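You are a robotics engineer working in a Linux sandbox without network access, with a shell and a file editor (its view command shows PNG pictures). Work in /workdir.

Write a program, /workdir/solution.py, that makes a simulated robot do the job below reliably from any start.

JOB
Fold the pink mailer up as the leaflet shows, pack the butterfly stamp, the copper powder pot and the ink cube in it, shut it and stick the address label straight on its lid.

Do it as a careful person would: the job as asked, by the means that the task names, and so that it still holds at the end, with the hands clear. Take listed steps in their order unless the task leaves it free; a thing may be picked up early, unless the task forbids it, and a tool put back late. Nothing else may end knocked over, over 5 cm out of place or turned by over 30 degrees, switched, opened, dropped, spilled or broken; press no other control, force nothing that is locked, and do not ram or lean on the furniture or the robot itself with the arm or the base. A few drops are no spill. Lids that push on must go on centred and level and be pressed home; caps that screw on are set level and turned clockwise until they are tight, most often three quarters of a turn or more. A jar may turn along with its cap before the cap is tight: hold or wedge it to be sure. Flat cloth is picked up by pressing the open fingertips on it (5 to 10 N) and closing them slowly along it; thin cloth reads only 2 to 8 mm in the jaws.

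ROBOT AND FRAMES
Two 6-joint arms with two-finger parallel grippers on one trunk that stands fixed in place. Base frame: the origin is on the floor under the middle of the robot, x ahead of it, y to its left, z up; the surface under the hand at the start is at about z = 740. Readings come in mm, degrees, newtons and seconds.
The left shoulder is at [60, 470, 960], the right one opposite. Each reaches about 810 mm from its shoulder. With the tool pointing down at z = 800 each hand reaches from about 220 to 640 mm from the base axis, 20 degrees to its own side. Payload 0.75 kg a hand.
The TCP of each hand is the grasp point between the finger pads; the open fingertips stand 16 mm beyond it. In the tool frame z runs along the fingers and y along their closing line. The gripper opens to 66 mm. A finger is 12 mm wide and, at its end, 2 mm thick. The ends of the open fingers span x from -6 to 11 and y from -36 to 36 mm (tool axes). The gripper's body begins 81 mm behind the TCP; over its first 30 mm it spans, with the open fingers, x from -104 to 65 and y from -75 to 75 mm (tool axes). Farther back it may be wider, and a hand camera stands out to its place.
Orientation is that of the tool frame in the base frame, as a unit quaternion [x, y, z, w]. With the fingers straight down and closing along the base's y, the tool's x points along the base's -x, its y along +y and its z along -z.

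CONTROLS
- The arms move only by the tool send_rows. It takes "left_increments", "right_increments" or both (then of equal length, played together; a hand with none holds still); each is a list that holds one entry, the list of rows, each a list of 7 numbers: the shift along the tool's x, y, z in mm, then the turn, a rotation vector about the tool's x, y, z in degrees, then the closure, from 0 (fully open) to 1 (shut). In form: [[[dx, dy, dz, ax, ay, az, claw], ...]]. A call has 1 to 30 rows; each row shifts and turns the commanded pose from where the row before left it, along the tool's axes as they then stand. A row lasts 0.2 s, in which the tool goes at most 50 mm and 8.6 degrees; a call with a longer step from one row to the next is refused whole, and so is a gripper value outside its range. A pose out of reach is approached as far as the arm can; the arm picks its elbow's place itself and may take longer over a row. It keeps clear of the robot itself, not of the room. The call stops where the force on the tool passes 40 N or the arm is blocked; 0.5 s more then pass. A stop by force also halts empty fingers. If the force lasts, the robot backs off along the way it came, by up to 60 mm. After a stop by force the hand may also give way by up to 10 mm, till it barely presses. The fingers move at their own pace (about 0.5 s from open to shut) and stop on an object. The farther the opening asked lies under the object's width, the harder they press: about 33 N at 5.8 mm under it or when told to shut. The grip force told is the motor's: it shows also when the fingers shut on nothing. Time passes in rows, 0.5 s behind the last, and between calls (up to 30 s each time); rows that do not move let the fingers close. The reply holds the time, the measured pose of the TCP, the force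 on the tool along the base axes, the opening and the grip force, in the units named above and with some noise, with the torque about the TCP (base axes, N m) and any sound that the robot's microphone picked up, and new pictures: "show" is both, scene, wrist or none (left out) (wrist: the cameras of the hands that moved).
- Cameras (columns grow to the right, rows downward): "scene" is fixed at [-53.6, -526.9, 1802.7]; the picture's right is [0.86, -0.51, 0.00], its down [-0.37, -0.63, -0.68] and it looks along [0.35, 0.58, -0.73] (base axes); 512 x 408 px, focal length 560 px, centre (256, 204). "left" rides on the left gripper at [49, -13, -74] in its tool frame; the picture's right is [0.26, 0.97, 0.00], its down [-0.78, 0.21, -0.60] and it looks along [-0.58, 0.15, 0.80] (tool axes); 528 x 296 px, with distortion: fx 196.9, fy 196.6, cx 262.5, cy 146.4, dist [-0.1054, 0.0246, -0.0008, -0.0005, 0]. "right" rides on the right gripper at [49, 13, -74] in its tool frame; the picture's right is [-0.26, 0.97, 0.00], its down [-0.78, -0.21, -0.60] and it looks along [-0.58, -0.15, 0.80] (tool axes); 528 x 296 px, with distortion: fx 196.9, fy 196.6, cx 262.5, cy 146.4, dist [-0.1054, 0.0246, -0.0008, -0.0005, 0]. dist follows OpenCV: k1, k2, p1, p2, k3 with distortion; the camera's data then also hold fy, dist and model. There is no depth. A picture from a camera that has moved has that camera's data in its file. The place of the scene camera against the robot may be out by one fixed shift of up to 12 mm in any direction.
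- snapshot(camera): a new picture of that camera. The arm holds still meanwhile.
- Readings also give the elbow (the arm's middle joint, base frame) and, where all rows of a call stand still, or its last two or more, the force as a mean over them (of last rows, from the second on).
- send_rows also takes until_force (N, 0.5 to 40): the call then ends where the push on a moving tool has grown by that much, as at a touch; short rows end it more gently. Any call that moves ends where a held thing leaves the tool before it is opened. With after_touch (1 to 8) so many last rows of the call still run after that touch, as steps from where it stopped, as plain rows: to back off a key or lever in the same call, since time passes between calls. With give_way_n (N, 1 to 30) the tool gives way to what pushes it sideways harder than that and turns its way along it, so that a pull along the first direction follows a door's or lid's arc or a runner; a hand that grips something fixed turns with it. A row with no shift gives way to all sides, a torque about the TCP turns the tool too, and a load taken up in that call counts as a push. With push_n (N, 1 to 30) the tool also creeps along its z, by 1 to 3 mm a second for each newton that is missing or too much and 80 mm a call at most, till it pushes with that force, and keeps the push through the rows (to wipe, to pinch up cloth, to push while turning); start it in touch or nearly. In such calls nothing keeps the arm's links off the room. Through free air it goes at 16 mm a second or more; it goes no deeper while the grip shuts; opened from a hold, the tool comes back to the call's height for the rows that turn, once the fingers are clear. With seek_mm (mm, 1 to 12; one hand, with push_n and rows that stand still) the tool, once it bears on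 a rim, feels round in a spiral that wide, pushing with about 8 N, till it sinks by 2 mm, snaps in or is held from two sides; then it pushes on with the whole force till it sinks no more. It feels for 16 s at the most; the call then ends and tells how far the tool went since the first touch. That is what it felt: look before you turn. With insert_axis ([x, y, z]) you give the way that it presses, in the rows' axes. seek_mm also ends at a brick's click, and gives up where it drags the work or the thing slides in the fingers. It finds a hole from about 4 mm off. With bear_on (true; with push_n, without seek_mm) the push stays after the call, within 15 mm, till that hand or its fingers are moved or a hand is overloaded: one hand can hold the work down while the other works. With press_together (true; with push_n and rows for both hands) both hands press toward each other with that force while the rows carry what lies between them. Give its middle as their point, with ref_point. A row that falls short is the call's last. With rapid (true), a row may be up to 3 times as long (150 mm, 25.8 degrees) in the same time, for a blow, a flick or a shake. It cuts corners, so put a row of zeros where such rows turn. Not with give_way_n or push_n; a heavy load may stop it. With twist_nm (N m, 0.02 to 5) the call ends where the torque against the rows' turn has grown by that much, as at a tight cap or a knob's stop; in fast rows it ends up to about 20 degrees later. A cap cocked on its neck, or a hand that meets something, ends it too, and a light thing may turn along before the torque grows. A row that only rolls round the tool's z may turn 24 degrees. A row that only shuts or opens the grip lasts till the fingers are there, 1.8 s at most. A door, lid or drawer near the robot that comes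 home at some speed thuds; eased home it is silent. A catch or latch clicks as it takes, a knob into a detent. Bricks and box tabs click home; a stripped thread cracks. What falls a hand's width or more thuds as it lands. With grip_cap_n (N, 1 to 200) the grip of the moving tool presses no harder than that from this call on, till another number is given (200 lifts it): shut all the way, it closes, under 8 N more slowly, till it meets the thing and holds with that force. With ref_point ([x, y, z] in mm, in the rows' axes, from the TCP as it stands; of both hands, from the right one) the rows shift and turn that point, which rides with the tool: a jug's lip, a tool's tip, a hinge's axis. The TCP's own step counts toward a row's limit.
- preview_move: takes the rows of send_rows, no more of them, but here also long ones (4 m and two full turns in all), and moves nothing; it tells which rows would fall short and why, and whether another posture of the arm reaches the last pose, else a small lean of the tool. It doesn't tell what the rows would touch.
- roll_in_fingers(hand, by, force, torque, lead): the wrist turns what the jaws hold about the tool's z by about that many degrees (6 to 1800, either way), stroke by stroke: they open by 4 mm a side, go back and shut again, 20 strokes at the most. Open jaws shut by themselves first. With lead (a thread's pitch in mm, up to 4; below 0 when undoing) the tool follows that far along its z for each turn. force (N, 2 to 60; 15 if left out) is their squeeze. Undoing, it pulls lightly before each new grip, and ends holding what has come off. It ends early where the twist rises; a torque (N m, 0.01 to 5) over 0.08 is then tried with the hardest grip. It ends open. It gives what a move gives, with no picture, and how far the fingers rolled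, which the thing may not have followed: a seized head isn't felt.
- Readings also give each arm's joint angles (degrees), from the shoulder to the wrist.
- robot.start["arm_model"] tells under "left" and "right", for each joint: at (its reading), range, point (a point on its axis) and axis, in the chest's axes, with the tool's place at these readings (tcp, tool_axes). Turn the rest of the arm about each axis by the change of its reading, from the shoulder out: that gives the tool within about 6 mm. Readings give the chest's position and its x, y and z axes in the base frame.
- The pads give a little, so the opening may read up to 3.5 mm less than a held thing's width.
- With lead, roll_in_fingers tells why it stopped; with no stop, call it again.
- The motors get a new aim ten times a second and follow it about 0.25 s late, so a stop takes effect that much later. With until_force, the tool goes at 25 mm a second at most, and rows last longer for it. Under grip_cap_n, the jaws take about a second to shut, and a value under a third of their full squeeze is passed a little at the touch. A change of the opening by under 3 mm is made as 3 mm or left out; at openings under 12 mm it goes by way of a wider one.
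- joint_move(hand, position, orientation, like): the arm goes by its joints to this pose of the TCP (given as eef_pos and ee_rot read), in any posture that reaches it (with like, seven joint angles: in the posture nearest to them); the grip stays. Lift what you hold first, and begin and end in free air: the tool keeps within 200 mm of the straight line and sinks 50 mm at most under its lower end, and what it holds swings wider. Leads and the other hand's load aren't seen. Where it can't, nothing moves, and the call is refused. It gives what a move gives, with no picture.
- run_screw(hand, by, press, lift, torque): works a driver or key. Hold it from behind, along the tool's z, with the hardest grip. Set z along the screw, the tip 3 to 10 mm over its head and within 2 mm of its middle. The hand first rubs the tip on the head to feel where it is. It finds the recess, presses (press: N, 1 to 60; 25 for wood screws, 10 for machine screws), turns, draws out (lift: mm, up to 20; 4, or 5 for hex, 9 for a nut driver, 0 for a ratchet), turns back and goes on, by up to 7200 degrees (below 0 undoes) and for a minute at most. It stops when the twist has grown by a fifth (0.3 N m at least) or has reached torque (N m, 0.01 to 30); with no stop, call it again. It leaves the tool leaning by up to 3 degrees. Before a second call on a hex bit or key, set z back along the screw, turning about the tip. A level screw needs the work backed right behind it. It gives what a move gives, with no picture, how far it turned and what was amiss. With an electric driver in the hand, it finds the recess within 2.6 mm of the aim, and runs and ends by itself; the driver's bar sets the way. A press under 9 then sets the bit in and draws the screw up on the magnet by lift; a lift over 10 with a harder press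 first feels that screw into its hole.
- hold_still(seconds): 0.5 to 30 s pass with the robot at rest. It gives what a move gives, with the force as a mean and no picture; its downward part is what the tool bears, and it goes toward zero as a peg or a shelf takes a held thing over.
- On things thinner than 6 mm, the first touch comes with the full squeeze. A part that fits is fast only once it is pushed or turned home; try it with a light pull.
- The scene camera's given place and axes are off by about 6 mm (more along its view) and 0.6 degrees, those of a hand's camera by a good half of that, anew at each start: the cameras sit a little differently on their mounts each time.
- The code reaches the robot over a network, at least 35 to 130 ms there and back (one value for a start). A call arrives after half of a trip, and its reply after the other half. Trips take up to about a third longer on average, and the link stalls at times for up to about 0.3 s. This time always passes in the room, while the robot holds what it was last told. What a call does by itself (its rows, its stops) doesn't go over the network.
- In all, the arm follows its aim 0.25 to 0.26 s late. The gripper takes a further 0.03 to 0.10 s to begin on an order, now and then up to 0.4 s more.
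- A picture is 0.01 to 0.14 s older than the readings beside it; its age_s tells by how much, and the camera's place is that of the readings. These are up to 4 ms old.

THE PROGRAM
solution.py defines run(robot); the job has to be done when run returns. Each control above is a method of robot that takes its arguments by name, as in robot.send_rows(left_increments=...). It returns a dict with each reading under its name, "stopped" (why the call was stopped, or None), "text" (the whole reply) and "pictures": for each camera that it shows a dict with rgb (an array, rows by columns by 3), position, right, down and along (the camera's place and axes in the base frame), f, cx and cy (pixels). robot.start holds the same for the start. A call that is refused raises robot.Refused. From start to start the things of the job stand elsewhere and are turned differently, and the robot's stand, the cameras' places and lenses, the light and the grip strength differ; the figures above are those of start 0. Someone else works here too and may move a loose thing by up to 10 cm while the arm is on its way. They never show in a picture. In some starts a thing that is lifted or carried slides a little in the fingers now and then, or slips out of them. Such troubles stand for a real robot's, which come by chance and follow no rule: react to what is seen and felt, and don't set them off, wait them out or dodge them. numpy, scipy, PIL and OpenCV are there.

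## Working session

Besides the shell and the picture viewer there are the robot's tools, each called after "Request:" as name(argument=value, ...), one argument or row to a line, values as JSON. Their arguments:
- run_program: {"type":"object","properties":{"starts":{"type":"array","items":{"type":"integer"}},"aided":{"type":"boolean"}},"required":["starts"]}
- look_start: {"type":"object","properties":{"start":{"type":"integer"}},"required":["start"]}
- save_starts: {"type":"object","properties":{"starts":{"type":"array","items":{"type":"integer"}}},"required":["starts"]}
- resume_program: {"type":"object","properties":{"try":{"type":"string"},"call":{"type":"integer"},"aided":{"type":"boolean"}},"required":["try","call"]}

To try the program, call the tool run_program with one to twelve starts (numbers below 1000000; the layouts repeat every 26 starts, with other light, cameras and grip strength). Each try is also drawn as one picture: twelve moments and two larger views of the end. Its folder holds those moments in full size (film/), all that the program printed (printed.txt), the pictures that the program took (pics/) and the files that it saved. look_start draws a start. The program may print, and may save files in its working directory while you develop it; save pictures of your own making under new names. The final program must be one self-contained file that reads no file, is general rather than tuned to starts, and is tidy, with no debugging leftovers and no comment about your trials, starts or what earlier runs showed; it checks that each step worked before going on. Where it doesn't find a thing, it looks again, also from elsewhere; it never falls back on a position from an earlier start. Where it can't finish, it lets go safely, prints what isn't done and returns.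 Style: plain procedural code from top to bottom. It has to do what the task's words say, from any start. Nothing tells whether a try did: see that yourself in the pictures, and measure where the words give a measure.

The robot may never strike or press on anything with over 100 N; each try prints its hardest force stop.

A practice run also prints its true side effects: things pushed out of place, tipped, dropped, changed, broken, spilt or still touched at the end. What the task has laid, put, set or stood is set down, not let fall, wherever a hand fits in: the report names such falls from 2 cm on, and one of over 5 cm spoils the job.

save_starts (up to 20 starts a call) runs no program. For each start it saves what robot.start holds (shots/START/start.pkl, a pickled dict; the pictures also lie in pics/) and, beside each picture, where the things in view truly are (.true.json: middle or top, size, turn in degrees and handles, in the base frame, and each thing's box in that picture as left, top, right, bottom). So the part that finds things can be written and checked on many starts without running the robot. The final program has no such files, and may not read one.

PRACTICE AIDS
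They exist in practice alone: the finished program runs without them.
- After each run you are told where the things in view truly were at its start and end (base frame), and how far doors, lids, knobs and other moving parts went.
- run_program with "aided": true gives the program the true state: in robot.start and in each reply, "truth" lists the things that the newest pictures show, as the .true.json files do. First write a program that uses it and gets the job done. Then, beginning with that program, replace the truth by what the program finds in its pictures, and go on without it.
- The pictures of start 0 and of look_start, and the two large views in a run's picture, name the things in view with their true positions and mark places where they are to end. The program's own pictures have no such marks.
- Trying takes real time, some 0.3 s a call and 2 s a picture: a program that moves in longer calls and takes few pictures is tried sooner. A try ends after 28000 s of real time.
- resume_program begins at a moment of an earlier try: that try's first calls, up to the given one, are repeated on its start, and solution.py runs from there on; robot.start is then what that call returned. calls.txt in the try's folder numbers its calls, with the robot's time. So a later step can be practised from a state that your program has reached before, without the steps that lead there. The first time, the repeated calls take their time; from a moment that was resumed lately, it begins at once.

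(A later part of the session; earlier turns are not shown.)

```bash
cd /workdir && sed -n 1,560p src/c_job.py
```

```text
# ---------------------------------------------------------------- poses about the mailer

def at(u, v, z=0.0):
    """A point given in the mailer's frame, with z counted from the table."""
    return np.r_[S['place'][:2], TABLE] + Rz(S['place'][2]) @ [u, v, z]


def local(p):
    """A point's (u, v, z) in the mailer's frame."""
    return (p - at(0, 0)) @ Rz(S['place'][2])


def lean(azimuth, tilt, roll=0.0):
    """Hand axes with the azimuth counted from the mailer's u."""
    return hand_axes(S['place'][2] + azimuth, tilt, roll)


def pitched(R, angle):
    """Hand axes turned about the mailer's u, the tips toward the lid."""
    return rotv(np.radians(angle) * heading(S['place'][2])) @ R


def sideways(h, tilt=30, pitch=0, roll=None):
    """Hand axes that lean in from the hand's own side, by default with the camera toward the robot."""
    return pitched(lean(90 + 90 * SIDE[h], tilt, 90 * SIDE[h] if roll is None else roll), pitch)


def facing(h, tilt=0):
    """Hand axes for work on a side, pitched so that the gripper's motor stays off the upright lid."""
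    return sideways(h, tilt, np.interp(tilt, (15, 30), (30, 14)))


def side_arc(h, crease, v, angle, radius, ahead=0.0):
    """Point on the arc of a flap that folds in from the hand's side."""
    return at(SIDE[h] * (crease + radius * cos(angle) - ahead), v, radius * sin(angle))


def front_arc(u, angle, radius, ahead=0.0):
    return at(u, -51.5 - radius * cos(angle) + ahead, radius * sin(angle))


def ear_key(wall, style, width=None, press=0):
    """The left hand's grip on the standing back ear when the back wall is at that angle with the table."""
    offset, roll = {'low ear': (22, 0), 'high ear': (46, 180)}[style]
    p = at(-84.8, 51.5 + 25 * cos(wall) - 18 * sin(wall), 1.4 + 25 * sin(wall) + 18 * cos(wall))
    return key(p, lean(90, wall - offset, roll), width, press)


def under_key(v, z, tilt, width=66):
    """The right hand's lower finger under the front wall."""
    return key(at(22, v, z), lean(105, tilt, -90), width, finger=1)


def sweep_key(h, angle, z=16):
    """Shut fingertips on the circle of a front ear."""
    R = sideways(h, np.interp(angle, (20, 80), (8, 24)), np.interp(angle, (20, 90, 150), (22, 0, -12)))
    return key(at(SIDE[h] * (84.8 + 33 * cos(angle)), -51.5 + 33 * sin(angle), z), R, 0)


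def front_key(angle, width=None, press=0):
    """The left hand's grip on the front wall."""
    return key(front_arc(-28, angle, 30), sideways('left', 25, 90 - angle, 0), width, press)


def side_key(h, u, z, tilt, width, finger=-1):
    """The leading (-1) or the trailing (1) finger of the hand that rolls a side wall over."""
    return key(at(SIDE[h] * u, np.interp(z, (12, 28), (-6, -14)), z), facing(h, tilt + 0.3), width, finger=finger)


def wall_key(h, width=None, press=0):
    return key(at(SIDE[h] * 85, -14, 26), facing(h), width, press)


def wing_key(h, angle, radius=30):
    """Fingers that carry a wing of the upright lid round while the rear one stays behind the lid."""
    u, v = 76.8 + radius * cos(angle) + 5 * sin(angle), LID - radius * sin(angle)
    width = max(0, LID + 4 - v)
    return key(at(SIDE[h] * u, v + width / 2, 106), sideways(h, 50 if h == 'left' else 35, roll=180), width)


def tuck_key(angle, radius=36):
    """Shut fingertips on the back of the tuck flap of the upright lid."""
    p = at(0, LID - radius * sin(angle) + 3 * cos(angle), 154.6 + radius * cos(angle) + 4 * sin(angle))
    return key(p, sideways('right', 35, roll=180), 0)


def on_lid(lid, radius):
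    """(v, z) of a point on the outside of the lid."""
    return np.array([52.4 - radius * sin(lid) + 1.4 * cos(lid), 54.5 + radius * cos(lid) + 1.4 * sin(lid)])


def on_tuck(lid, tuck, depth):
    a = lid + tuck
    return np.array([52.4 - 100.1 * sin(lid) - depth * sin(a) + 1.4 * cos(a), 54.5 + 100.1 * cos(lid) + depth * cos(a) + 1.4 * sin(a)])


def lid_key(lid):
    return key(at(0, *on_lid(lid, 86)), sideways('right', np.interp(lid, (0, 60), (35, 15)), np.interp(lid, (0, 70), (0, 28)), 0), 0)


def vee_key(front, back, lead=(0, 0), press=0):
    """The right hand's two fingertips at two points (v, z) in the mailer's middle plane."""
    d = back - front
    v, z = (front + back) / 2 + lead
    return key(at(0, v, z + 1.5), sideways('right', 15, np.degrees(np.arctan2(d[1], d[0])), 0), np.linalg.norm(d), press)


def item_key(name, foot, azimuth, width=None):
    """A grip on a thing whose foot is at that point, pitched so that the hand will fit between front wall and lid."""
    size, height, pitch = ITEMS[name]['size'], ITEMS[name]['grip'], np.interp(S['goals'][name][1], (-22, 2, 22), (10, 16, 30))
    ahead = (size[2] - height) / 2 * sin(pitch) / cos(pitch)
    return key(foot + ahead * heading(azimuth) + height * UP, hand_axes(azimuth, pitch, 180), width)


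def packed_key(name, width=None):
    return item_key(name, at(*S['goals'][name], CARD), S['place'][2] + 90, width)


def lay_key(angle, radius, width=0, back=0):
    """The right hand with the label's near end, its far end on the lid."""
    R = lean(90, np.interp(angle, (5, 52), (58, 45)), -90)
    return key(at(LABEL_U, 46.5 - radius * cos(angle) - back, 55.5 + radius * sin(angle)), R, width, finger=1 if width else 0)


def drag_keys(middle, swing, reach, z=CARD, press=0):
    """Both hands' tips on the flat blank, on either side of a point."""
    keys = {}
    for h, s in SIDE.items():
        p = np.r_[middle, TABLE + z] + reach * heading(swing - 90 * s)
        tilt = np.interp(np.linalg.norm((p - S[h]['point'][1])[:2]), (420, 700), (10, 36))
        keys[h] = key(p, hand_axes(65 * s, tilt, 90 * s), 0, press)
    return keys


# ---------------------------------------------------------------- room to work

def needs(stage):
    """The most demanding keys of a stage, and the angles at which the card then stands."""
    if stage in HANDS:
        h, o, s = stage, other(stage), SIDE[stage]
        return [(o, key(at(-s * 34, 42), sideways(o, 20), 0)), (h, key(at(s * 142, 74), sideways(h, 8), 66, finger=1)),
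                (h, key(at(s * 51, 74), sideways(h, 25), 30, finger=1))], {}
    if stage == 'back':
        return [('left', ear_key(0, 'low ear', 33)), ('right', key(at(55, -22), facing('right', 16), 0))], {}
    if stage == 'front':
        return [('left', ear_key(82, 'low ear', 0)), ('left', ear_key(18, 'low ear', 33)), ('right', under_key(-106, 10, 26)),
                ('right', under_key(-78, 8, 34)), ('right', key(at(28, -108, 20), sideways('right'), 0)),
                ('left', key(at(-10, 33), sideways('left', 30, 9), 0))], {'back': 30}
    if stage in ('left ear', 'right ear'):
        h = stage.split()[0]
        return [(h, key(at(SIDE[h] * 108, -100, 16), sweep_key(h, 0)[1], 0)), (h, sweep_key(h, 90)), (h, sweep_key(h, 162)),
                (other(h), key(at(0, 0), sideways(other(h), 28), 0))], {'back': 35}
    if stage in ('left side', 'right side'):
        h = stage.split()[0]
        hold = [('left', ear_key(a, 'high ear', 33)) for a in (35, 95)] + [('left', front_key(90, 36))] if h == 'right' else [('right', wall_key('right', 0))]
        work = [side_key(h, u, z, tilt, 66, 1) for u, z, tilt in ((208, 14, 30), (155, 68, 30), (133, 79, 25), (110, 82, 20), (91, 80, 15))]
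        work += [side_key(h, 160, 60, 15, 14), side_key(h, 52, 27, 7, 39), wall_key(h, 0)]
        return hold + [(h, k) for k in work], {'back': 35} if h == 'right' else {'back': 90, 'right outer': 90}
    lid = [tuck_key(-35, 42), lid_key(-19), lid_key(80), lay_key(52, 74), lay_key(4, 72, 16, 24)]
    return ([('left', packed_key(name, 50)) for name in ITEMS] + [(h, wing_key(h, -40, 38)) for h in HANDS]
            + [('left', key(at(-86, 5, 56), sideways('left', 35), 0))] + [('right', k) for k in lid]), {'back': 90, 'left outer': 90, 'right outer': 90}


def gap(P, names):
    """How far points stay from the things of those names."""
    least = np.full(P.shape[:-1], 99.0)
    for name in names:
        top, yaw = (at(0, 0), S['place'][2]) if name == TRAY else S['seen'][name]
        for middle, half in SHAPES[name]:
            Q = np.abs((P - top) @ Rz(yaw) - middle) - half
            least = np.minimum(least, np.linalg.norm(np.maximum(Q, 0), axis=-1) + np.minimum(Q.max(-1), 0))
    return least


def balls_at(h, goal):
    p, R, width, _ = goal
    balls = hand_balls(h, width)
    return p + (balls[:, :3] - TIP) @ R.T, balls[:, 3]


def hand_room(h, goal, names, shifts=np.zeros((1, 3))):
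    """For each shift of a key, the least that is left of the arm's reach, the wrist's bend and the gaps to stand and things."""
    P, r = balls_at(h, goal)
    P = P + shifts[:, None]
    x, y, z = (goal[0] - 216 * goal[1][:, 2] + shifts - S[h]['point'][1]).T
    level = np.hypot(x, y)
    span = np.hypot(level, z)
    slope = np.arctan2(z, level) - np.arccos(np.minimum((span ** 2 - 3450) / (600 * span), 1))
    forearm = np.c_[x / level * np.cos(slope), y / level * np.cos(slope), np.sin(slope)]
    bend = np.degrees(np.arccos(np.minimum(forearm @ goal[1][:, 2], 1)))
    stand = np.hypot(np.maximum(P[..., 0] - 180, 0), np.maximum(P[..., 2] - 833, 0)) - 5
    return np.min([585 - span, bend - 2, (np.minimum(stand, gap(P, names)) - r).min(1)], axis=0)


def card_points(fold, place):
    frames = panel_frames(fold, place)
    return np.vstack([PANEL_EDGE[name][::6] @ R.T + t for name, (R, t) in frames.items()])


def best_shift(keys, card, names, middle):
    """The shift that brings a point of the mailer to where keys and card have most room, and that room."""
    XY = np.mgrid[280:445:5.0, -100:205:5.0].reshape(2, -1).T
    shifts = np.vstack([np.zeros(3), np.c_[XY - middle[:2], np.zeros(len(XY))]])
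    room = np.min([hand_room(h, k, names, shifts) for h, k in keys]
                  + [gap(card + f * shifts[:, None], names).min(1) + 8 * (f < 1) for f in (0.5, 1)], axis=0)
    high = np.vstack([balls_at(h, k)[0] + np.outer(balls_at(h, k)[1], [1, 0, 0]) for h, k in keys] + [card])
    leaflet = S['far'] + 10 - (high[:, 0] - 0.6 * (high[:, 2] - TABLE)).max() - shifts[:, 0]
    support = middle[0] + shifts[:, 0] - min(S['near'] + 100, 365) + 10
    room = np.min([room, leaflet, support], axis=0)
    i = np.argmax(np.minimum(room, 14) - 0.025 * np.linalg.norm(shifts, axis=1) - 2 * shifts.any(1))
    return shifts[i], room[i]


def best_place(stage, names=None):
    """The shift of the mailer that suits a stage, and the room that it leaves."""
    keys, fold = needs(stage)
    return best_shift(keys, card_points(fold, S['place']), S['seen'] if names is None else names, at(0, 0))


def make_room(h, stage):
    """Drag the mailer with the hand that holds it to the place for a stage; by a wall it is also turned square."""
    turn = wrap(-90 - S['place'][2]) if S[h]['holds'] == 'wall' else 0
    S['place'][2] += turn
    shift = best_place(stage)[0]
    if shift.any() or abs(turn) > 1:
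        p, R = aimed(h)
        goal = at(0, 0) + Rz(turn) @ (p - at(0, 0)) + shift
        lag = give(h, 3 * (goal - p) / np.linalg.norm(goal - p))
        glide(h, [key(q, Rz(turn) @ R, None, S[h]['press']) for q in (goal + lag, goal)], 4, 2)
        S['place'][:2] += shift[:2]


# ---------------------------------------------------------------- looking and holding

def park(h):
    rise(h, 200)
    travel(h, key([300, -SIDE[h] * 400, 950], hand_axes(SIDE[h] * 20, 0), 66))


def release(h):
    """Let go of the card; a back wall that is held up by its ear is eased back first."""
    if S[h]['holds'] in ('low ear', 'high ear') and S['fold']['back'] > 50 and not S['latched']:
        turn_ear(42, 4)
    if S[h]['holds']:
        let_go(h, back=110 if S[h]['holds'] == 'lid' else 60)


def aside(h, height=200):
    """Take a hand to its place beside the mailer, from where its camera sees it."""
    release(h)
    goal, (p, R) = in_reach(h, key(at(0, 0, height) - [80, SIDE[h] * 150, 0], hand_axes(SIDE[h] * 60, 15), 66)), aimed(h)
    if np.linalg.norm(p - goal[0]) + 100 * np.linalg.norm(R - goal[1]) > 40:
        rise(h, 90)
        travel(h, goal)


def look():
    """Measure the mailer anew, the free hands standing aside; again from elsewhere if it is not where it was."""
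    hands = [h for h in HANDS if not S[h]['press']]
    for height in (200, 280, 200, 245):
        before = at(0, 0)
        for h in hands:
            aside(h, height)
        if locate(hands) and np.linalg.norm(at(0, 0) - before) < 40:
            return
    raise Failed('the mailer is not to be seen')


def inspect(name, h, top):
    """Look for a thing from close above a point."""
    rise(h, top[2] - TABLE + 125)
    travel(h, in_reach(h, key(top + [-20, 0, 125], hand_axes(0, 0), 66)))
    return spot(name, h, top)


def search(*names):
    """Look for things from high over the table, strip by strip, and make sure of each from close by."""
    h, missing = 'right' if LABEL in names else 'left', list(names)
    park(other(h))
    for y in -SIDE[h] * np.array([300, 130, 470, -30]):
        pics = []
        for x, tilt in ((300, 0), (330, 20), (440, 20)):
            rise(h, 230)
            travel(h, in_reach(h, key([x, y, TABLE + 250], hand_axes(0, tilt), 66)))
            pics.append(view(h))
        for name in list(missing):
            middle = np.array([450, y, TABLE + (FEEDER if name == LABEL else ITEMS[name]['size'][2])])
            found = sorted((match(pic, name, middle, 270) for pic in pics), key=lambda option: -option[0])
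            if any(score > SURE[name] - 0.12 and inspect(name, h, top) for score, top, _ in found):
                missing.remove(name)
        if not missing:
            break
    park(h)
    return not missing


def pin(h, u, v, R, stage=None, force=18):
    """Hold the base down with the shut fingertips, in place of the other hand, and drag it to the place for a stage."""
    if S[other(h)]['press']:
        aside(other(h))
    release(h)
    for drag in (9, 13, 15):
        height = 12 + 1.5 * (60 - v) * sin(S['fold']['base'])
        first = max((pitched(R, -a) for a in range(0, 31, 5)), key=lambda Q: min(hand_room(h, key(at(u, v), Q, 0), [])[0], 1))
        descend(h, key(at(u, v, height), first, 0), height + 2 if S[h]['press'] else 110)
        glide(h, [key(at(u, v, CARD), first), key(at(u, v, CARD), first, 0, drag)], 3)
        S['fold']['base'] = 0
        if stage:
            make_room(h, stage)
        glide(h, [key(aimed(h)[0], R, 0, drag), key(aimed(h)[0], R, 0, force)], 3, 3)
        if not stage:
            return
        look()
        if np.linalg.norm((aimed(h)[0] - at(u, v))[:2]) < 14:
            return
    raise Failed('the mailer does not follow the fingers')


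def pinch(h, part, goal, press, height=110, start=42 * UP):
    """Take a part of the card between the fingers and bear down on it."""
    descend(h, key(goal[0] + start, *goal[1:3]), height)
    settle(h, goal)
    grip(h, 0)
    S[h]['holds'] = part
    if S[h]['width'] < 0.8:
        raise Failed('the %s is not between the %s fingers' % (part, h))
    glide(h, [key(*goal[:2], 0, press)], 3)


def take_ear(style, press):
    """Take the left back ear, and note the hinge about which it will swing."""
    wall = S['fold']['back'] - S['fold']['base']
    S['ear'] = dict(wall=wall, hinge=at(0, 51.5, 1.4), axis=heading(S['place'][2]), key=ear_key(wall, style, 33))
    pinch('left', style, S['ear']['key'], press)


def turn_ear(wall, press, pull=0.0):
    """Swing the back wall to an angle with the table by the ear that the left hand holds, pulling toward the front."""
    h, ear = 'left', S['ear']
    (p, R), hinge = ear['key'][:2], ear['hinge']
    now = ear['wall'] + np.degrees(logr(aimed(h)[1] @ R.T) @ ear['axis'])
    lead = give(h, pull * heading(S['place'][2] - 90))
    turns = [rotv(np.radians(a - ear['wall']) * ear['axis']) for a in np.linspace(now, wall, 6)[1:]]
    glide(h, [key(hinge + Q @ (p - hinge) + lead, Q @ R, 0, press) for Q in turns], 4, 4)
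    S['fold'].update(back=wall, base=0)


def back_off(h):
    """Put back what a hand carries, open it, draw it out along its fingers and lift it."""
    for _ in range(3):
        try:
            if h == 'left' and S['carrying'] and S[h]['width'] > 28:
                name, goal = S['carrying']
                rise(h, 95)
                cross(name, over(goal, 50))
                set_down(goal)
            elif S[h]['holds']:
                release(h)
            elif aimed(h)[0][2] < TABLE + 180:
                let_go(h, min(66, S[h]['width'] + 24), 40)
            return rise(h, 130)
        except Failed as trouble:
            print('The %s hand did not get clear: %s' % (h, trouble))


def recover():
    """After a trouble: the hand that holds the mailer bears down anew, the other gets clear, and both look."""
    for h in sorted(HANDS, key=lambda h: not S[h]['press']):
        if S[h]['press'] and not S[other(h)]['press']:
            heel(h, 0)
        else:
            back_off(h)
    S.update(carrying=None, heel=0)
    if 'far' in S:
        look()


def attempt(what, act, *args, tries=3):
    """Repeat a step until it reports that it has worked."""
    for _ in range(tries):
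        try:
            if act(*args):
                return
        except Failed as trouble:
            print('Trouble while trying to %s: %s' % (what, trouble))
            recover()
    raise Failed('could not ' + what)


# ---------------------------------------------------------------- getting ready

def survey():
    """Find the blank, and calibrate both arms on pictures of it from many sides."""
    for h in HANDS:
        park(h)
    for h in HANDS:
        aside(h, 250)
    if not find_blank():
        return False
    for h in HANDS:
        park(h)
    pics, middle = [], at(0, 60)
    for h in HANDS:
        d = middle - S[h]['point'][1]
        azimuth = np.degrees(np.arctan2(d[1], d[0]))
        for back, height, swing, tilt, roll in ((120, 130, -10, 20, 45), (60, 150, 0, 15, 0), (110, 100, 15, 35, -60),
                                                (40, 120, 0, 30, -130), (20, 130, -5, 35, 60), (60, 130, 0, 25, 110)):
            for k in range(30):
                goal = key(middle - (back + 4 * k) * heading(azimuth) + height * UP,
                           hand_axes(azimuth + SIDE[h] * swing, tilt + k, SIDE[h] * roll), 66)
                if np.linalg.norm(goal[0] - 216 * goal[1][:, 2] - S[h]['point'][1]) < 560:
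                    break
            travel(h, goal)
            pics.append(view(h))
        park(h)
    if not calibrate(pics):
        return False
    x = card_points({}, S['place'])[:, 0]
    S.update(near=x.min(), far=max(x.max(), 560))
    return True


def others(name):
    """What the left hand has to keep clear of while it deals with a thing."""
    return [n for n in S['seen'] if n != name] + [TRAY] * bool(S['latched'])


def best_azimuth(name, foot, azimuths):
    """Of some azimuths, the one from which the left hand best takes or sets down a thing at that place, and its merit."""
    d = foot - S['left']['point'][1]

    def merit(azimuth):
        aslant = wrap(azimuth - np.degrees(np.arctan2(d[1], d[0])))  # the wrist's roll ends where this is nought
        room = hand_room('left', item_key(name, foot, azimuth, 66), others(name), np.outer((0, 30, 60, 90), UP))
        return min(*room, abs(aslant) - 15, 10) - 0.02 * abs(aslant - 45)

    return max(((azimuth, merit(azimuth)) for azimuth in azimuths), key=lambda option: option[1])


def cross(name, goal):
    """Bring the left hand to a key on its way to a thing or with it, as low as the tray and the other things allow."""
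    h, arm = 'left', S['left']
    here, balls = key(*aimed(h)), hand_balls(h, arm['opening'])
    if S['carrying']:
        balls = np.vstack([balls, [4, 0, 10, 32]])

    def risk(height):
        ends = [in_reach(h, over(k, z))[:2] for k in (here, goal) for z in range(110, height, 20)]
        way = route(h, tips_at(arm, in_reach(h, over(here, height))[0], arm['aim'] + arm['zero']), in_reach(h, over(goal, height)))
        poses = [(p - R @ TIP, R) for p, R in ends] + [fk(arm, q)[:2] for q in way]
        room = (gap(np.array([p + balls[:, :3] @ R.T for p, R in poses]), others(name)) - balls[:, 3]).min(1)
        return np.sum(np.maximum(14 - room, 0) ** 2) + 0.5 * height

    descend(h, goal, min(range(50 if S['carrying'] else 90, 271, 20), key=risk))


def draw_away(name):
    """Slide a thing away from the tray under a fingertip."""
    h, (top, yaw) = 'left', S['seen'][name]
    R, goal = sideways(h, 40, 0, 0), top + [0, 60, 0]
    descend(h, key(top + 10 * UP, R, 0))
    glide(h, [key(top, R), key(top, R, 0, 5), key(goal, R, 0, 5), key(goal, R)], 3)
    S['seen'][name] = goal, yaw


def in_tray(name):
    u, v, _ = local(S['seen'][name][0])
    return bool(S['latched']) and abs(u) < 66 and abs(v) < 40


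def pick_up(name):
    """Take a thing from the table with the left hand and tell how it is turned against the hand's azimuth."""
    h = 'left'
    for _ in range(5):
        top, yaw = S['seen'][name]
        azimuth, merit = best_azimuth(name, np.r_[top[:2], TABLE], np.arange(-180, 180, 10) if name == POT else yaw + np.arange(4) * 90)
        if in_tray(name):
            break
        if merit < 0 and S['latched'] and gap(top, [TRAY]) < 95:
            draw_away(name)
            continue
        cross(name, over(item_key(name, np.r_[top[:2], TABLE], azimuth, 66), 62))
        if not spot(name, h):
            if not search(name):
                break
        elif np.linalg.norm(S['seen'][name][0] - top) < 12:
            top, seen_yaw = S['seen'][name]
            azimuth += 0 if name == POT else (seen_yaw - azimuth + 45) % 90 - 45
            goal = item_key(name, np.r_[top[:2], TABLE], azimuth, 66)
            settle(h, over(goal, 45))
            settle(h, goal)
            grip(h, 0, grip_cap_n=20)
            if not 28 < S[h]['width'] < 54:
                raise Failed('the %s is not in the fingers' % name)
            S['carrying'] = name, key(*goal[:2])
            return seen_yaw - azimuth
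    raise Failed('the %s is not to be found on the table' % name)


def set_down(goal):
    """Lower the thing in the left hand until it stands, let go and lift the hand."""
    h, (p, R) = 'left', goal[:2]
    if S[h]['width'] < 28:
        raise Failed('the thing has slipped out of the fingers')
    settle(h, key(p + 32 * UP, R))
    glide(h, [key(p + 15 * UP, R)], 4)
    height = where(h)[0][2] - p[2]
    for z in (9, 3, -3, -9):
        glide(h, [key(p + z * UP, R)], 4)
        before, height = height, where(h)[0][2] - p[2]
        if height > z + 3 and before - height < 2.5:
            break
    if height > 19:
        raise Failed('something lies where the thing is to stand')
    glide(h, [key(p + max(z, height - 3) * UP, R)], 2)
    S['carrying'] = None
    grip(h, S[h]['width'] + 9, grip_cap_n=200)
    rise(h, 75)


def working_area():
    """Balls (centres, radii) that the hands and the card will fill while the mailer is folded."""
    start = S['place'].copy()
    S['place'] = np.r_[at(0, 50)[:2] - [50, 0], -90]
    P, r = [card_points({}, start)], []
    for stage in STAGES:
        shift, room = best_place(stage)
        bare, most = best_place(stage, [LABEL])
        S['place'][:2] += (shift if room > min(most, 9) - 3 else bare)[:2]
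        keys, fold = needs(stage)
        P.append(card_points(fold, S['place']))
        r += [balls_at(h, k) for h, k in keys]
    S['place'] = start
    P = np.vstack(P)
    return np.vstack([P] + [b[0] for b in r]), np.concatenate([np.zeros(len(P))] + [b[1] for b in r])


def clear_space():
    """Move the things that lie in the way of the folding farther off."""
    P, r = working_area()
    for name, item in ITEMS.items():
        if (gap(P, [name]) - r).min() > 6:
            continue
        tops = np.array([S['seen'][n][0] for n in ITEMS])
        spots = np.mgrid[S['near'] + 75:S['far'] + 30:10, 100:tops[:, 1].max() + 25:10].reshape(2, -1).T
        rest = tops[[n != name for n in ITEMS], :2]
        low = P[:, 2] - r < TABLE + 45
        room = np.minimum((np.linalg.norm(spots[:, None] - P[low, :2], axis=2) - r[low]).min(1) - 32,
                          np.linalg.norm(spots[:, None] - rest, axis=2).min(1) - 65)
        foot = np.r_[spots[np.argmax(np.minimum(room, 25) - 0.02 * np.linalg.norm(spots - S['seen'][name][0][:2], axis=1))], TABLE]
        turned = pick_up(name)
        azimuth = best_azimuth(name, foot, np.arange(-180, 180, 10))[0]
        goal = item_key(name, foot, azimuth)
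        cross(name, over(goal, 50))
        set_down(goal)
        S['seen'][name] = foot + item['size'] * UP, azimuth + turned
        if not spot(name, 'left'):
            return False
    return True
```

```bash
cd /workdir && sed -n 561,1111p src/c_job.py
```

```text
def turn_blank():
    """Slide the flat blank round under both hands' fingertips until its lid points away from the robot."""
    look()
    yaw = S['place'][2]
    whole = wrap(-90 - yaw)
    if abs(whole) < 5 and np.linalg.norm(best_place('left')[0]) < 30:
        return True
    turn, first, v, reach = whole, -whole, 0, 118  # the fingers stand on the two sides
    if abs(whole) > 40 or min(hand_room(h, k, S['seen'])[0] for h, k in drag_keys(at(0, 0)[:2], first, reach).items()) < 3:
        turn = np.clip(2 * whole, -60, 60)  # or close together in the middle, where they slip by half
        first, v, reach = -turn / 2, 50, 72
    middle = at(0, v)[:2]

    def turned(angle):
        return np.r_[middle - v * heading(yaw + angle + 90)[:2], yaw + angle]

    card = np.vstack([card_points({}, turned(a)) for a in np.linspace(0, turn, 2 + int(abs(turn) / 15))])
    keys = [item for a in (first, first + turn) for item in drag_keys(middle, a, reach).items()]
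    free = best_shift(keys, card, S['seen'], middle)[0][:2]
    S['place'] = turned(turn) + np.r_[free, 0]
    final = np.zeros(2) if v else best_place('left')[0][:2]
    way = [(middle, first), (middle + free, first), (middle + free, first + 1.1 * turn + 2 * np.sign(turn)),
           (middle + free + final, first + turn)]
    for h, k in drag_keys(middle, first, reach, 12).items():
        descend(h, k)
    rows = [drag_keys(middle, first, reach, z, press) for z, press in ((9, 0), (6, 0), (CARD, 0), (CARD, 4), (CARD, 7), (CARD, 10))]
    for (p0, a0), (p1, a1) in zip(way, way[1:]):
        n = int(max(np.linalg.norm(p1 - p0) / 5, abs(a1 - a0) / 2.5)) + 1
        rows += [drag_keys(p0 + f * (p1 - p0), a0 + f * (a1 - a0), reach, CARD, 10) for f in np.arange(1, n + 1) / n]
    rows += [drag_keys(*way[-1], reach, z, press) for z, press in ((CARD, 5), (CARD, 0), (10, 0), (25, 0))]
    play({h: solve(h, [row[h] for row in rows]) for h in HANDS})
    S['place'] = turned(turn / 2 if v else turn) + np.r_[free + final, 0]
    return False


# ---------------------------------------------------------------- folding the tray

def fold_back_ear(h):
    """Lift a back ear by the friction of a finger on its edge and fold it flat over, so that it springs back to upright."""
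    o, name = other(h), h + ' back ear'

    def ear(angle, radius, lead=0, tilt=8, width=66):
        return key(side_arc(h, 84.8, 74, angle, radius) + lead, sideways(h, tilt), width, finger=1)

    pin(o, -SIDE[h] * 34, 42, sideways(o, 20), h)
    inward = heading(S['place'][2] + 90 + 90 * SIDE[h])
    descend(h, ear(0, 54.4, 8 * UP))
    if S['fold'][name] < 18:
        lead = give(h, 9 * inward) * [1, 1, 0.6]
        glide(h, [ear(0, 54.4, -2.5 * UP), ear(0, 48.4, -2 * UP), ear(0, 48.4, lead - 2 * UP)], 2)
        glide(h, [ear(a, 48.4, lead - 2 * UP) for a in range(5, 56, 5)], 3)
        glide(h, [ear(50, 62.4), ear(25, 60.4), ear(8, 56.4)])
    glide(h, [ear(a, 48.4, 4 * inward - min(14, 48.4 * sin(a) - 6) * UP, 8, 66 - 36 * (a - 25) / 65) for a in np.linspace(25, 90, 9)]
          + [ear(a, 34, 2 * UP, 8 + 17 * (a - 90) / 90, 30) for a in np.linspace(105, 180, 8)], 6)
    glide(h, [ear(a, 34 + (180 - a) / 4, 0, 25, 30) for a in np.linspace(165, 90, 6)], 8)
    S['fold'][name] = 91
    look()
    return S['fold'][name] > 78


def fold_back_wall():
    """Break the back wall's crease by its standing ear: partly where the flat blank has room, then fully."""
    h, o = 'left', 'right'
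    stage, angle, R = ('back', 64, sideways(o, 28, 6)) if S['fold']['back'] < 19 else ('front', 87, facing(o, 16))
    pin(o, 55, -22, R, stage, 15)
    take_ear('low ear', 1)
    turn_ear(angle, 2, 5)
    turn_ear(angle / 2 - 2, 1)
    aside(h)
    S['fold']['back'] = angle / 2 - 5
    look()
    return S['fold']['back'] > 33


def start_front_wall():
    """Rock the base up by the back wall, get a finger under the front wall and give that its first fold."""
    h = 'right'
    aside('left')
    look()
    rest = S['fold']['back']
    take_ear('low ear', 4)
    aside(h)
    turn_ear(rest - 18, 4)
    S['fold'].update(back=rest, base=18)
    look()
    descend(h, under_key(-112, 45, 20, 56))
    glide(h, [under_key(-106, 10, 26), under_key(-78, 8, 34)], 8)
    let_go('left')
    pin('left', -10, 0, sideways('left', 33), force=20)
    keys = [key(front_arc(22, a, min(42, 28 + a / 5)) + 2 * UP, lean(105 + a / 4, 38 - a / 8, -90), 66 - a / 3, finger=1)
            for a in np.linspace(30, 102, 6)]
    glide(h, keys, 6)
    glide(h, [key(front_arc(22, a, r), keys[-1][1], 40, finger=1) for a, r in ((60, 46), (42, 56), (42, 70))], 8)
    S['fold']['front'] = 42
    look()
    return S['fold']['front'] > 28


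def fold_front_wall():
    """Fold the front wall flat onto the base, so that it springs back to upright."""
    h = 'right'
    R = sideways(h)
    pin('left', -10, 33, sideways('left', 30, 9), 'front', 20)
    descend(h, key(at(28, -108, 20), R, 0))
    glide(h, [key(front_arc(28, a, 54, -7) - 14 * UP, R) for a in (42, 55, 70, 85)]
          + [key(front_arc(28, a, 44, ahead) + 2 * UP, R, 0, press) for a, ahead, press in ((100, -4, 0), (113, 0, 0), (132, 10, 4))])
    for _ in range(10):  # the wall is stiff from here on: keep the finger near its edge
        _, v, z = local(where(h)[0]) - [0, -51.5, 0]
        angle = np.degrees(np.arctan2(z, -v))
        probe('%.0f r%.0f F%s' % (angle, np.hypot(v, z), (np.array(S['reply']['right_wrist_force']) @ Rz(S['place'][2])).round()))
        if angle > 147:
            break
        glide(h, [key(aimed(h)[0] + 0.8 * (front_arc(28, angle + 8, 43) - where(h)[0]), R, 0, 4)], 3)
    glide(h, [key(front_arc(28, a, 46 + (170 - a) / 4), R) for a in np.linspace(150, 90, 5)], 8)
    S['fold'].update({'front': 87, 'left front ear': -30, 'right front ear': -30})
    look()
    return angle > 140 and S['fold']['front'] > 70


def fold_front_ear(h):
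    """Sweep a front ear round against the wall, which the other hand keeps leaning out a little."""
    s, o, name = SIDE[h], other(h), h + ' front ear'
    pin(o, 0, -29, sideways(o, 28), h + ' ear')
    glide(o, [key(aimed(o)[0], sideways(o, 28, 5), 0, S[o]['press'])], 3, 3)
    look()
    R = sweep_key(h, 0)[1]
    descend(h, key(at(s * 108, -106, 70), R, 0), 100)
    glide(h, [key(at(s * 108, -96, 16), R)], 15, free=True)
    glide(h, [sweep_key(h, a) for a in np.r_[-40:36:15, 50:163:16]])
    glide(h, [sweep_key(h, 135, 20), sweep_key(h, 110, 45), sweep_key(h, 90, 80)], 8)
    S['fold'][name] = 85
    look()
    return S['fold'][name] > 72


def square_up():
    """By the front wall, stand that upright and slide the mailer square to the place for its right side."""
    h = 'left'
    aside('right')
    aside(h)
    look()
    pinch(h, 'wall', front_key(S['fold']['front'] - S['fold']['base'], 36), 8, 75)
    glide(h, [front_key(a, 0, 9) for a in np.linspace(S['fold']['front'], 92, 4)], 3, 3)
    make_room(h, 'right side')
    glide(h, [key(aimed(h)[0], front_key(a)[1], 0, 11) for a in (95, 90)], 3, 2)
    S['fold'].update(front=88, base=0)
    aside(h)
    look()
    return S['fold']['front'] > 77 and abs(wrap(S['place'][2] + 90)) < 4 and np.linalg.norm(best_place('right side')[0]) < 20


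def hold_for(h):
    """Have the other hand hold the mailer while this one works on its side: by the back ear, or by the finished side."""
    o = other(h)
    for _ in range(4):
        if h == 'left' and not S[o]['holds']:
            pinch(o, 'wall', wall_key(o, 36), 8, 75)
            make_room(o, 'left side')
        if h == 'right' and not S[o]['holds']:
            take_ear('high ear', 6)
        set_back_wall(82)
        look()
        if S['fold']['back'] > 74:
            return
        if S['fold']['back'] > 60:  # the ear has slid in the fingers
            S['ear']['wall'] -= 78 - S['fold']['back']
        else:
            aside(o)
            look()
    raise Failed('the back wall does not stand up')


def set_back_wall(*angles):
    """Until the right side locks it, the back wall leans back for that side to pass the lid, then stands square."""
    if not S['latched']:
        for angle in angles:
            turn_ear(angle, 11)


def heel(h, angle):
    """Have the mailer tipped by an angle about its lower edge on the side of the hand that holds it."""
    (p, R), edge = aimed(h), at(SIDE[h] * 88, 0)
    Q = rotv(np.radians(SIDE[h] * (angle - S['heel'])) * heading(S['place'][2] + 90))
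    S['heel'] = angle
    glide(h, [key(edge + Q @ (p - edge), Q @ R, None, S[h]['press'])], 3, 2)


def side_creases(h):
    return [h + ' outer', h + ' top', h + ' inner']


def side_angles(h):
    """How far a side's outer wall stands up, and how far its inner wall is curled over."""
    outer, top, inner = [S['fold'][name] for name in side_creases(h)]
    return outer, top + inner


def rolled(h):
    return side_angles(h)[0] > 80 and side_angles(h)[1] > 150


def crease_side(h):
    """Get a finger under a side, stand its outer wall against the ears and break the crease on top of it."""
    def about_foot(angle, radius):
        return side_key(h, 88.2 + radius * cos(angle), 1.4 + radius * sin(angle), np.interp(angle, (45, 88), (30, 15)), 66, 1)

    def about_top(angle, radius, lead=0):
        u, z = 88.2 - radius * sin(angle) - lead * cos(angle), 54.4 + radius * cos(angle) - lead * sin(angle)
        return side_key(h, u, z, 15, np.interp(angle, (40, 70, 95), (66, 42, 10)), 1)

    hold_for(h)
    S['clicked'] = False
    heel(other(h), 6.5)
    descend(h, side_key(h, 208, 14, 30, 66, 1))
    glide(h, [side_key(h, 187, 12, 30, 66, 1)])
    probe('heeled')
    heel(other(h), 0)
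    glide(h, [about_foot(a, r) for a, r in ((15, 98), (30, 96), (45, 94), (60, 90), (75, 84), (88, 79))])
    probe('up')
    glide(h, [about_top(10, 25, 9), about_top(40, 25, 9), about_top(65, 25, 9), about_top(50, 25)], 4)
    probe('70')
    set_back_wall(*SQUARE)
    glide(h, [about_top(62, 27, 9), about_top(76, 42, 9)], 4)
    probe('76')
    glide(h, [about_top(95, 45, 6), about_top(112, 46, 5)], 4)
    probe('118')
    glide(h, [about_top(90, 43), about_top(55, 42)] + [side_key(h, u, z, 15, 50, 1) for u, z in ((90, 92), (135, 90), (150, 120))], 8)
    S['fold'].update(zip(side_creases(h), (40, 48, 16)))
    look()
    return side_angles(h)[1] > 35


def press_side(h):
    """From a pinch on a rolled side, push its inner wall down, then press on its top."""
    grip(h, 0, grip_cap_n=10)
    p, R = where(h)
    for press in (10, 18):
        glide(h, [key(p, R, 0, press)], 3)
    glide(h, [key(where(h)[0], R, 0)], 3)
    u = local(where(h)[0])[0]
    grip(h, 33, grip_cap_n=200)
    rise(h, 75)
    probe('free')
    p, R = at(u - SIDE[h] * 1.5, -16, 57), facing(h)
    settle(h, key(p + 12 * UP, R, 5))
    for press in (13, 22):
        glide(h, [key(p, R, 5, press)], 3)
    rise(h, 75)


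def roll_side(h):
    """Stand an outer wall up, curl its inner wall over the ears and bring the tab to its slot."""
    hold_for(h)
    outer, curl = side_angles(h)
    if curl < 85:
        descend(h, side_key(h, 160, 60, 15, 14), 130)
        glide(h, [side_key(h, 88.2 + 76 * cos(a), 1.4 + 76 * sin(a), 15, min(a - 40, 50)) for a in np.linspace(55, 108, 6)]
              + [side_key(h, 57, 60, 15, 50)])
    else:  # the side is hooked over already: the trailing finger stands it up
        keys = [side_key(h, 90 + 54 * cos(a) - 9 * sin(tilt) + gap, 54 * sin(a) - 8 * cos(tilt), tilt, 66, 1)
                for a, tilt, gap in zip(np.linspace(outer, 90, 4), (10, 18, 26, 34), (8, 0, 0, -2))]
        descend(h, keys[0], 120)
        glide(h, keys[1:] + [side_key(h, 46, 62, 20, 50)], 4)
    probe('over')
    set_back_wall(*SQUARE)
    glide(h, [side_key(h, 52, 58, 20, 36), side_key(h, 49, 45, 15, 37)], 3)
    probe('backed')
    glide(h, [side_key(h, 51, 27, 7, 37), side_key(h, 57, 14, 0, 34), side_key(h, 61, 11, 0, 30)], 3)
    probe('curl')
    for rock in (5, 9):  # leaning the hand lifts the inner wall, so that its tab can slide over the base
        z = where(h, fingertip(aimed(h)[1], S[h]['width'], -1))[0][2] - TABLE
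        glide(h, [side_key(h, u, z + tilt / 4, tilt, width) for u, tilt, width in ((62, 0, 29), (71, 0.8 * rock, 17), (78, rock, 6), (80, 0, 0))], 2, 2)
        grip(h, 0)
        probe('pinch')
        if S[h]['width'] < 12:
            break
    if not 5 < S[h]['width'] < 13:
        raise Failed('the inner wall has not come round')
    press_side(h)
    S['fold'].update(dict.fromkeys(side_creases(h), 90))
    look()
    return rolled(h)


def lock(angles):
    """Note creases that can no longer move."""
    S['fold'].update(angles)
    S.update(latched=S['latched'] + list(angles), creases=[])


def latch_side(h):
    """Squeeze and press a rolled side until its tab has clicked home."""
    if not rolled(h) and not roll_side(h):
        return False
    if not S['clicked']:
        descend(h, wall_key(h, 36), 75)
        grip(h, 0)
        press_side(h)
        look()
    if not (S['clicked'] and rolled(h)):
        return False
    lock(dict.fromkeys(side_creases(h), 90) | {'base': 0, 'front': 88.5, 'back': 88.5, h + ' front ear': 88, h + ' back ear': 88})
    if h == 'right':
        let_go('left', 22, 12)
        look()
    return True


# ---------------------------------------------------------------- packing and shutting

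def place_tray():
    """Slide the tray to where it is packed, shut and labelled."""
    h = 'right'
    for _ in range(3):
        if not S[h]['holds']:
            look()
            if abs(wrap(S['place'][2] + 90)) < 7 and np.linalg.norm(best_place('tray')[0]) < 16:
                return True
            pinch(h, 'wall', wall_key(h, 36), 8, 75)
        make_room(h, 'tray')
        let_go(h)
    return False


def free_place(name):
    """Where a thing stands best in the tray: clear of the wings, the tuck flap, the back wall and what is packed."""
    u, v = np.mgrid[-48:49:2, -26:31:2].reshape(2, -1)
    (u0, v0), half = ITEMS[name]['goal'], ITEMS[name]['size'][0] / 2
    room = np.min([68 - half - abs(u), 54 - half - v, 44 - half + v], axis=0)
    for packed in S['packed']:
        du, dv = np.abs([u, v] - np.reshape(S['goals'][packed], (2, 1))) - ITEMS[packed]['size'][0] / 2
        room = np.minimum(room, np.maximum(du - half - 8 * (dv < 14), dv - half))  # the fingers stand on either side in u
    i = np.argmax(np.minimum(room, 6) - 0.05 * np.hypot(u - u0, v - v0))
    return float(u[i]), float(v[i])


def pack(name):
    """Carry a thing round to the left of the tray, in over its wall, and stand it in its place."""
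    h, height = 'left', ITEMS[name]['grip'] + 84
    if not in_tray(name):
        if not place_tray():
            return False
        u, v = S['goals'][name] = free_place(name)
        gate = key(at(-220, -45, height), packed_key(name)[1])
        descend(h, gate)
        turned = pick_up(name)
        cross(name, gate)
        locate(['right'])
        goal = packed_key(name)
        glide(h, [key(at(u, -25, height), goal[1]), over(goal, height - 10)], 15, 7, True)
        set_down(goal)
        S['seen'][name] = at(u, v, CARD + ITEMS[name]['size'][2]), S['place'][2] + 90 + turned
        glide(h, [key(at(u, -20, 90), goal[1], 66)], 15, 7, True)
        found = spot(name, h)
        glide(h, [gate], 20, 7, True)
        locate(['right'])
        if not (found or search(name)) or not in_tray(name):
            return False
    S['goals'][name] = local(S['seen'].pop(name)[0])[:2]  # from now on it goes where the tray goes
    S['packed'].append(name)
    return True


def hold_lid(h):
    """Have a hand hold the upright lid: the left one from over its unfolded wing, the right one by the folded tuck flap."""
    if S[h]['holds']:
        return look()
    if not place_tray():
        raise Failed('the tray is not in its place')
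    if h == 'left':
        pinch(h, 'lid', key(at(-47, LID, 106), sideways(h, 50, roll=180), 66), 8, 225)
    else:
        tuck = S['fold']['tuck']
        R = lean(90, tuck, -90)
        pinch(h, 'tuck flap', key(at(10, LID, 154.6) - 14 * R[:, 2], R, 40), 8, 200, -50 * R[:, 2])
    for _ in range(2):  # follow the lid, should it sink
        p, R = aimed(h)
        glide(h, [key(np.r_[p[:2], min(p[2], where(h)[0][2])], R, None, 10)], 3)


def fold_wing(h):
    """Carry a wing round onto the upright lid and squeeze the two together, so that it springs back to square."""
    hold_lid(other(h))
    probe('held')
    descend(h, wing_key(h, -40, 38), 170)
    glide(h, [wing_key(h, a, np.interp(a, (60, 110), (37, 30))) for a in np.r_[-15:166:15, 175]])
    grip(h, 0)
    probe(h + ' wing')
    both = S[h]['width'] > 3.5
    glide(h, [wing_key(h, a, r) for a, r in ((175, 30), (150, 30), (120, 30), (90, 30), (55, 36), (40, 60))], 8)
    rise(h, 170)
    if both:
        S['fold'][h + ' wing'] = 94
    if both and h == 'left':
        release('right')
    return both


def fold_tuck_flap():
    """Push the tuck flap over near its edge, following the lid as that gives way with the hand that holds it."""
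    h, o = 'right', 'left'
    hold_lid(o)
    descend(h, tuck_key(-35, 42), 225)
    glide(h, [tuck_key(a, 38) for a in (-15, 0, 15, 30)])
    along = heading(S['place'][2] + 90)
    for _ in range(12):
        tip = where(h)[0] - 1.4 * ((where(o)[0] - at(0, 51)) @ along) * along
        _, v, z = local(tip) - [0, LID, 154.6]
        angle = np.degrees(np.arctan2(-v, z))
        probe('%.0f r%.0f' % (angle, np.hypot(v, z)))
        if angle > 97 or np.linalg.norm(aimed(h)[0] - where(h)[0]) > 24:
            break
        goal, R = tuck_key(min(angle + 24, 112), 38)[:2]
        glide(h, [key(aimed(h)[0] + 0.8 * (goal - tip), R)], 4)
    glide(h, [tuck_key(a, r) for a, r in ((90, 44), (60, 46), (40, 50), (20, 70))], 8)
    S['fold']['tuck'] = 55
    release(o)
    look()
    return S['fold']['tuck'] > 38


def shut_lid():
    """Break the lid's crease, then bring the lid down with one finger on it and one holding the tuck flap in."""
    h, o = 'right', 'left'
    span = np.array([cos(28), sin(28)])

    def on_flap(lid, tuck, lead):
        return vee_key(on_tuck(lid, tuck, 33), on_tuck(lid, tuck, 33) + 40 * span, lead)

    def on_both(lid, tuck, depth, lead):
        return vee_key(on_tuck(lid, tuck, depth), on_lid(lid, 76), lead)

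    def on_top(lid, radius, lead=(0, 0), press=0):
        return vee_key(on_lid(lid, radius) - 60 * span, on_lid(lid, radius), lead, press)

    R = sideways(o, 35)
    descend(o, key(at(-86, 5, 68), R, 0), 130)
    glide(o, [key(at(-86, 5, 56), R), key(at(-86, 5, 56), R, 0, 20)], 3)
    look()
    clear = vee_key(np.array([-20, 146]), np.array([-20, 146]) + 10 * span)
    if S['fold']['lid'] < 30:
        descend(h, key(at(130, 82, 140), lid_key(0)[1], 0), 140)
        glide(h, [lid_key(-19)], 15, free=True)
        glide(h, [lid_key(a) for a in range(0, 81, 10)], 7)
        probe('lid80')
        glide(h, [lid_key(a) for a in (65, 50, 36)] + [clear], 8)
    else:
        descend(h, clear, 200)
    glide(h, [on_flap(38, 50, (0, 0))], 8)
    glide(h, [on_flap(48, 55, (0, -2)), on_flap(55, 64, (1, -3)), on_flap(56, 80, (4, -3)), on_both(55, 98, 32, (7, -2)),
              on_both(55, 109, 31, (9, -2)), on_both(65, 108, 30, (9, -3)), on_both(76, 106, 25, (9, -4))], 4)
    probe('vee')
    glide(h, [on_top(78, 80, (0, -4))], 2)
    glide(h, [on_top(90, 82, (0, -2)), on_top(90, 82, press=12)], 3)
    home = where(h)[0][2] < aimed(h)[0][2] + 3
    rise(h, 130)
    rise(o, 130)
    S['fold'].update(lid=90, tuck=90)
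    look()
    if not home or min(S['fold']['lid'], S['fold']['tuck']) < 77:
        return False
    lock({'lid': 90, 'tuck': 90, 'left wing': 90, 'right wing': 90})
    return True


# ---------------------------------------------------------------- the label

def label_key(y, z, width, tilt):
    """The right hand's lower fingertip at a place along the label in the feeder."""
    middle, yaw = S['seen'][LABEL]
    return key(middle + y * heading(yaw + 90) + z * UP, hand_axes(yaw + 90, tilt, -90), width, finger=1)


def take_label():
    """Pinch the end of the label that stands out of the feeder and peel it off."""
    h = 'right'
    look()
    room = {tilt: hand_room(h, label_key(-62, -12, 40, tilt), [], np.outer(range(0, 91, 15), UP)).min() for tilt in range(30, 55, 3)}
    tilt = max(room, key=lambda t: min(room[t], 9) - 0.2 * abs(t - 45))
    descend(h, label_key(-66, 45, 40, tilt), 170)
    if not spot(LABEL, h):
        search(LABEL)
        return False
    descend(h, label_key(-62, -12, 40, tilt), 100)
    glide(h, [label_key(-36 - (45 - tilt) / 5, -12, 40, tilt)], 4)
    glide(h, [label_key(-33, -6, 25, tilt), label_key(-32, 0, 8, tilt)], 2)
    grip(h, 0)
    glide(h, [label_key(y, z, 0, tilt) for y, z in ((-30, 20), (-35, 45), (-60, 80))], 3)
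    middle, yaw = S['seen'][LABEL]
    score, top, turn = match(view(h), LABEL, middle, 16)
    return score < 0.5 or np.linalg.norm(top - middle) > 7 or abs(wrap(turn - yaw)) > 15


def stick_label():
    """Set the label's far end on the lid, lay it down toward the front and press it on all over."""
    h, o = 'right', 'left'
    R = sideways(o, 30)
    descend(h, over(lay_key(52, 74), 130), 150)
    settle(h, over(lay_key(52, 74), 122))
    glide(h, [lay_key(a, r) for a, r in ((52, 74), (48, 73.8), (40, 73.5), (30, 73), (20, 72.5), (12, 72), (6, 72))], 3)
    descend(o, key(at(LABEL_U, 35, 70), R, 0))
    glide(o, [key(at(LABEL_U, 35, 56), R), key(at(LABEL_U, 35, 56), R, 0, 4)], 3)
    glide(h, [lay_key(6, 72, 16), lay_key(4, 72, 16, 12), lay_key(6, 72, 16, 24)], 2)
    aside(h)
    for u, v in [(u, v) for v in (30, 0, -30) for u in (0, -22, 22)]:
        p = at(LABEL_U + u, v, 56)
        glide(o, [key(aimed(o)[0], R), key(aimed(o)[0] + 10 * UP, R), key(p + 10 * UP, R), key(p, R), key(p, R, 0, 5)], 4)
    park(o)
    found = inspect(LABEL, h, at(LABEL_U, 0, 56))
    park(h)
    top, yaw = S['seen'][LABEL]
    return found and np.linalg.norm(top - at(LABEL_U, 0, 56)) < 16 and abs(wrap(yaw - S['place'][2])) < 6


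# ---------------------------------------------------------------- the job

def steps():
    """What has to be done, in order: its name, how often to try, the creases that it moves, the function and its arguments."""
    todo = [('find the blank', 4, [], survey), ('find the things to pack', 2, [], search, *ITEMS), ('find the label', 2, [], search, LABEL),
            ('clear a space for folding', 3, [], clear_space), ('turn the blank', 10, [], turn_blank)]
    todo += [('fold the %s back ear' % h, 3, [h + ' back ear'], fold_back_ear, h) for h in HANDS]
    todo += [('fold the back wall', 4, ['back'], fold_back_wall),
             ('lift the front wall', 3, ['base', 'back', 'front'], start_front_wall),
             ('fold the front wall', 4, ['back', 'front', 'left front ear', 'right front ear'], fold_front_wall)]
    todo += [('fold the %s front ear' % h, 3, ['back', 'front', h + ' front ear'], fold_front_ear, h) for h in HANDS[::-1]]
    todo += [('set the mailer square', 4, ['base', 'back', 'front'], square_up)]
    for h in HANDS[::-1]:
        creases = side_creases(h) + ['back'] * (h == 'right')
        todo += [('crease the %s side' % h, 3, creases, crease_side, h), ('roll the %s side over' % h, 4, creases, roll_side, h),
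                 ('latch the %s side' % h, 4, creases, latch_side, h)]
    todo += [('pack the ' + name, 4, [], pack, name) for name in ITEMS]
    return todo + [('fold the right wing', 3, ['lid'], fold_wing, 'right'),
                   ('fold the tuck flap', 3, ['lid', 'tuck'], fold_tuck_flap),
                   ('fold the left wing', 3, ['lid', 'tuck'], fold_wing, 'left'),
                   ('shut the lid', 3, ['lid', 'tuck'], shut_lid),
                   ('take the label', 3, [], take_label), ('stick the label on', 1, [], stick_label)]


def run(robot):
    setup(robot)
    todo = steps()
    try:
        while todo:
            what, tries, S['creases'], act, *args = todo[0]
            attempt(what, act, *args, tries=tries)
            todo.pop(0)
    except (Failed, robot.Refused) as trouble:
        print('Stopped: %s. Not done: %s.' % (trouble, '; '.join(step[0] for step in todo)))
        for h in sorted(HANDS, key=lambda h: S[h]['press']):
            back_off(h)
```

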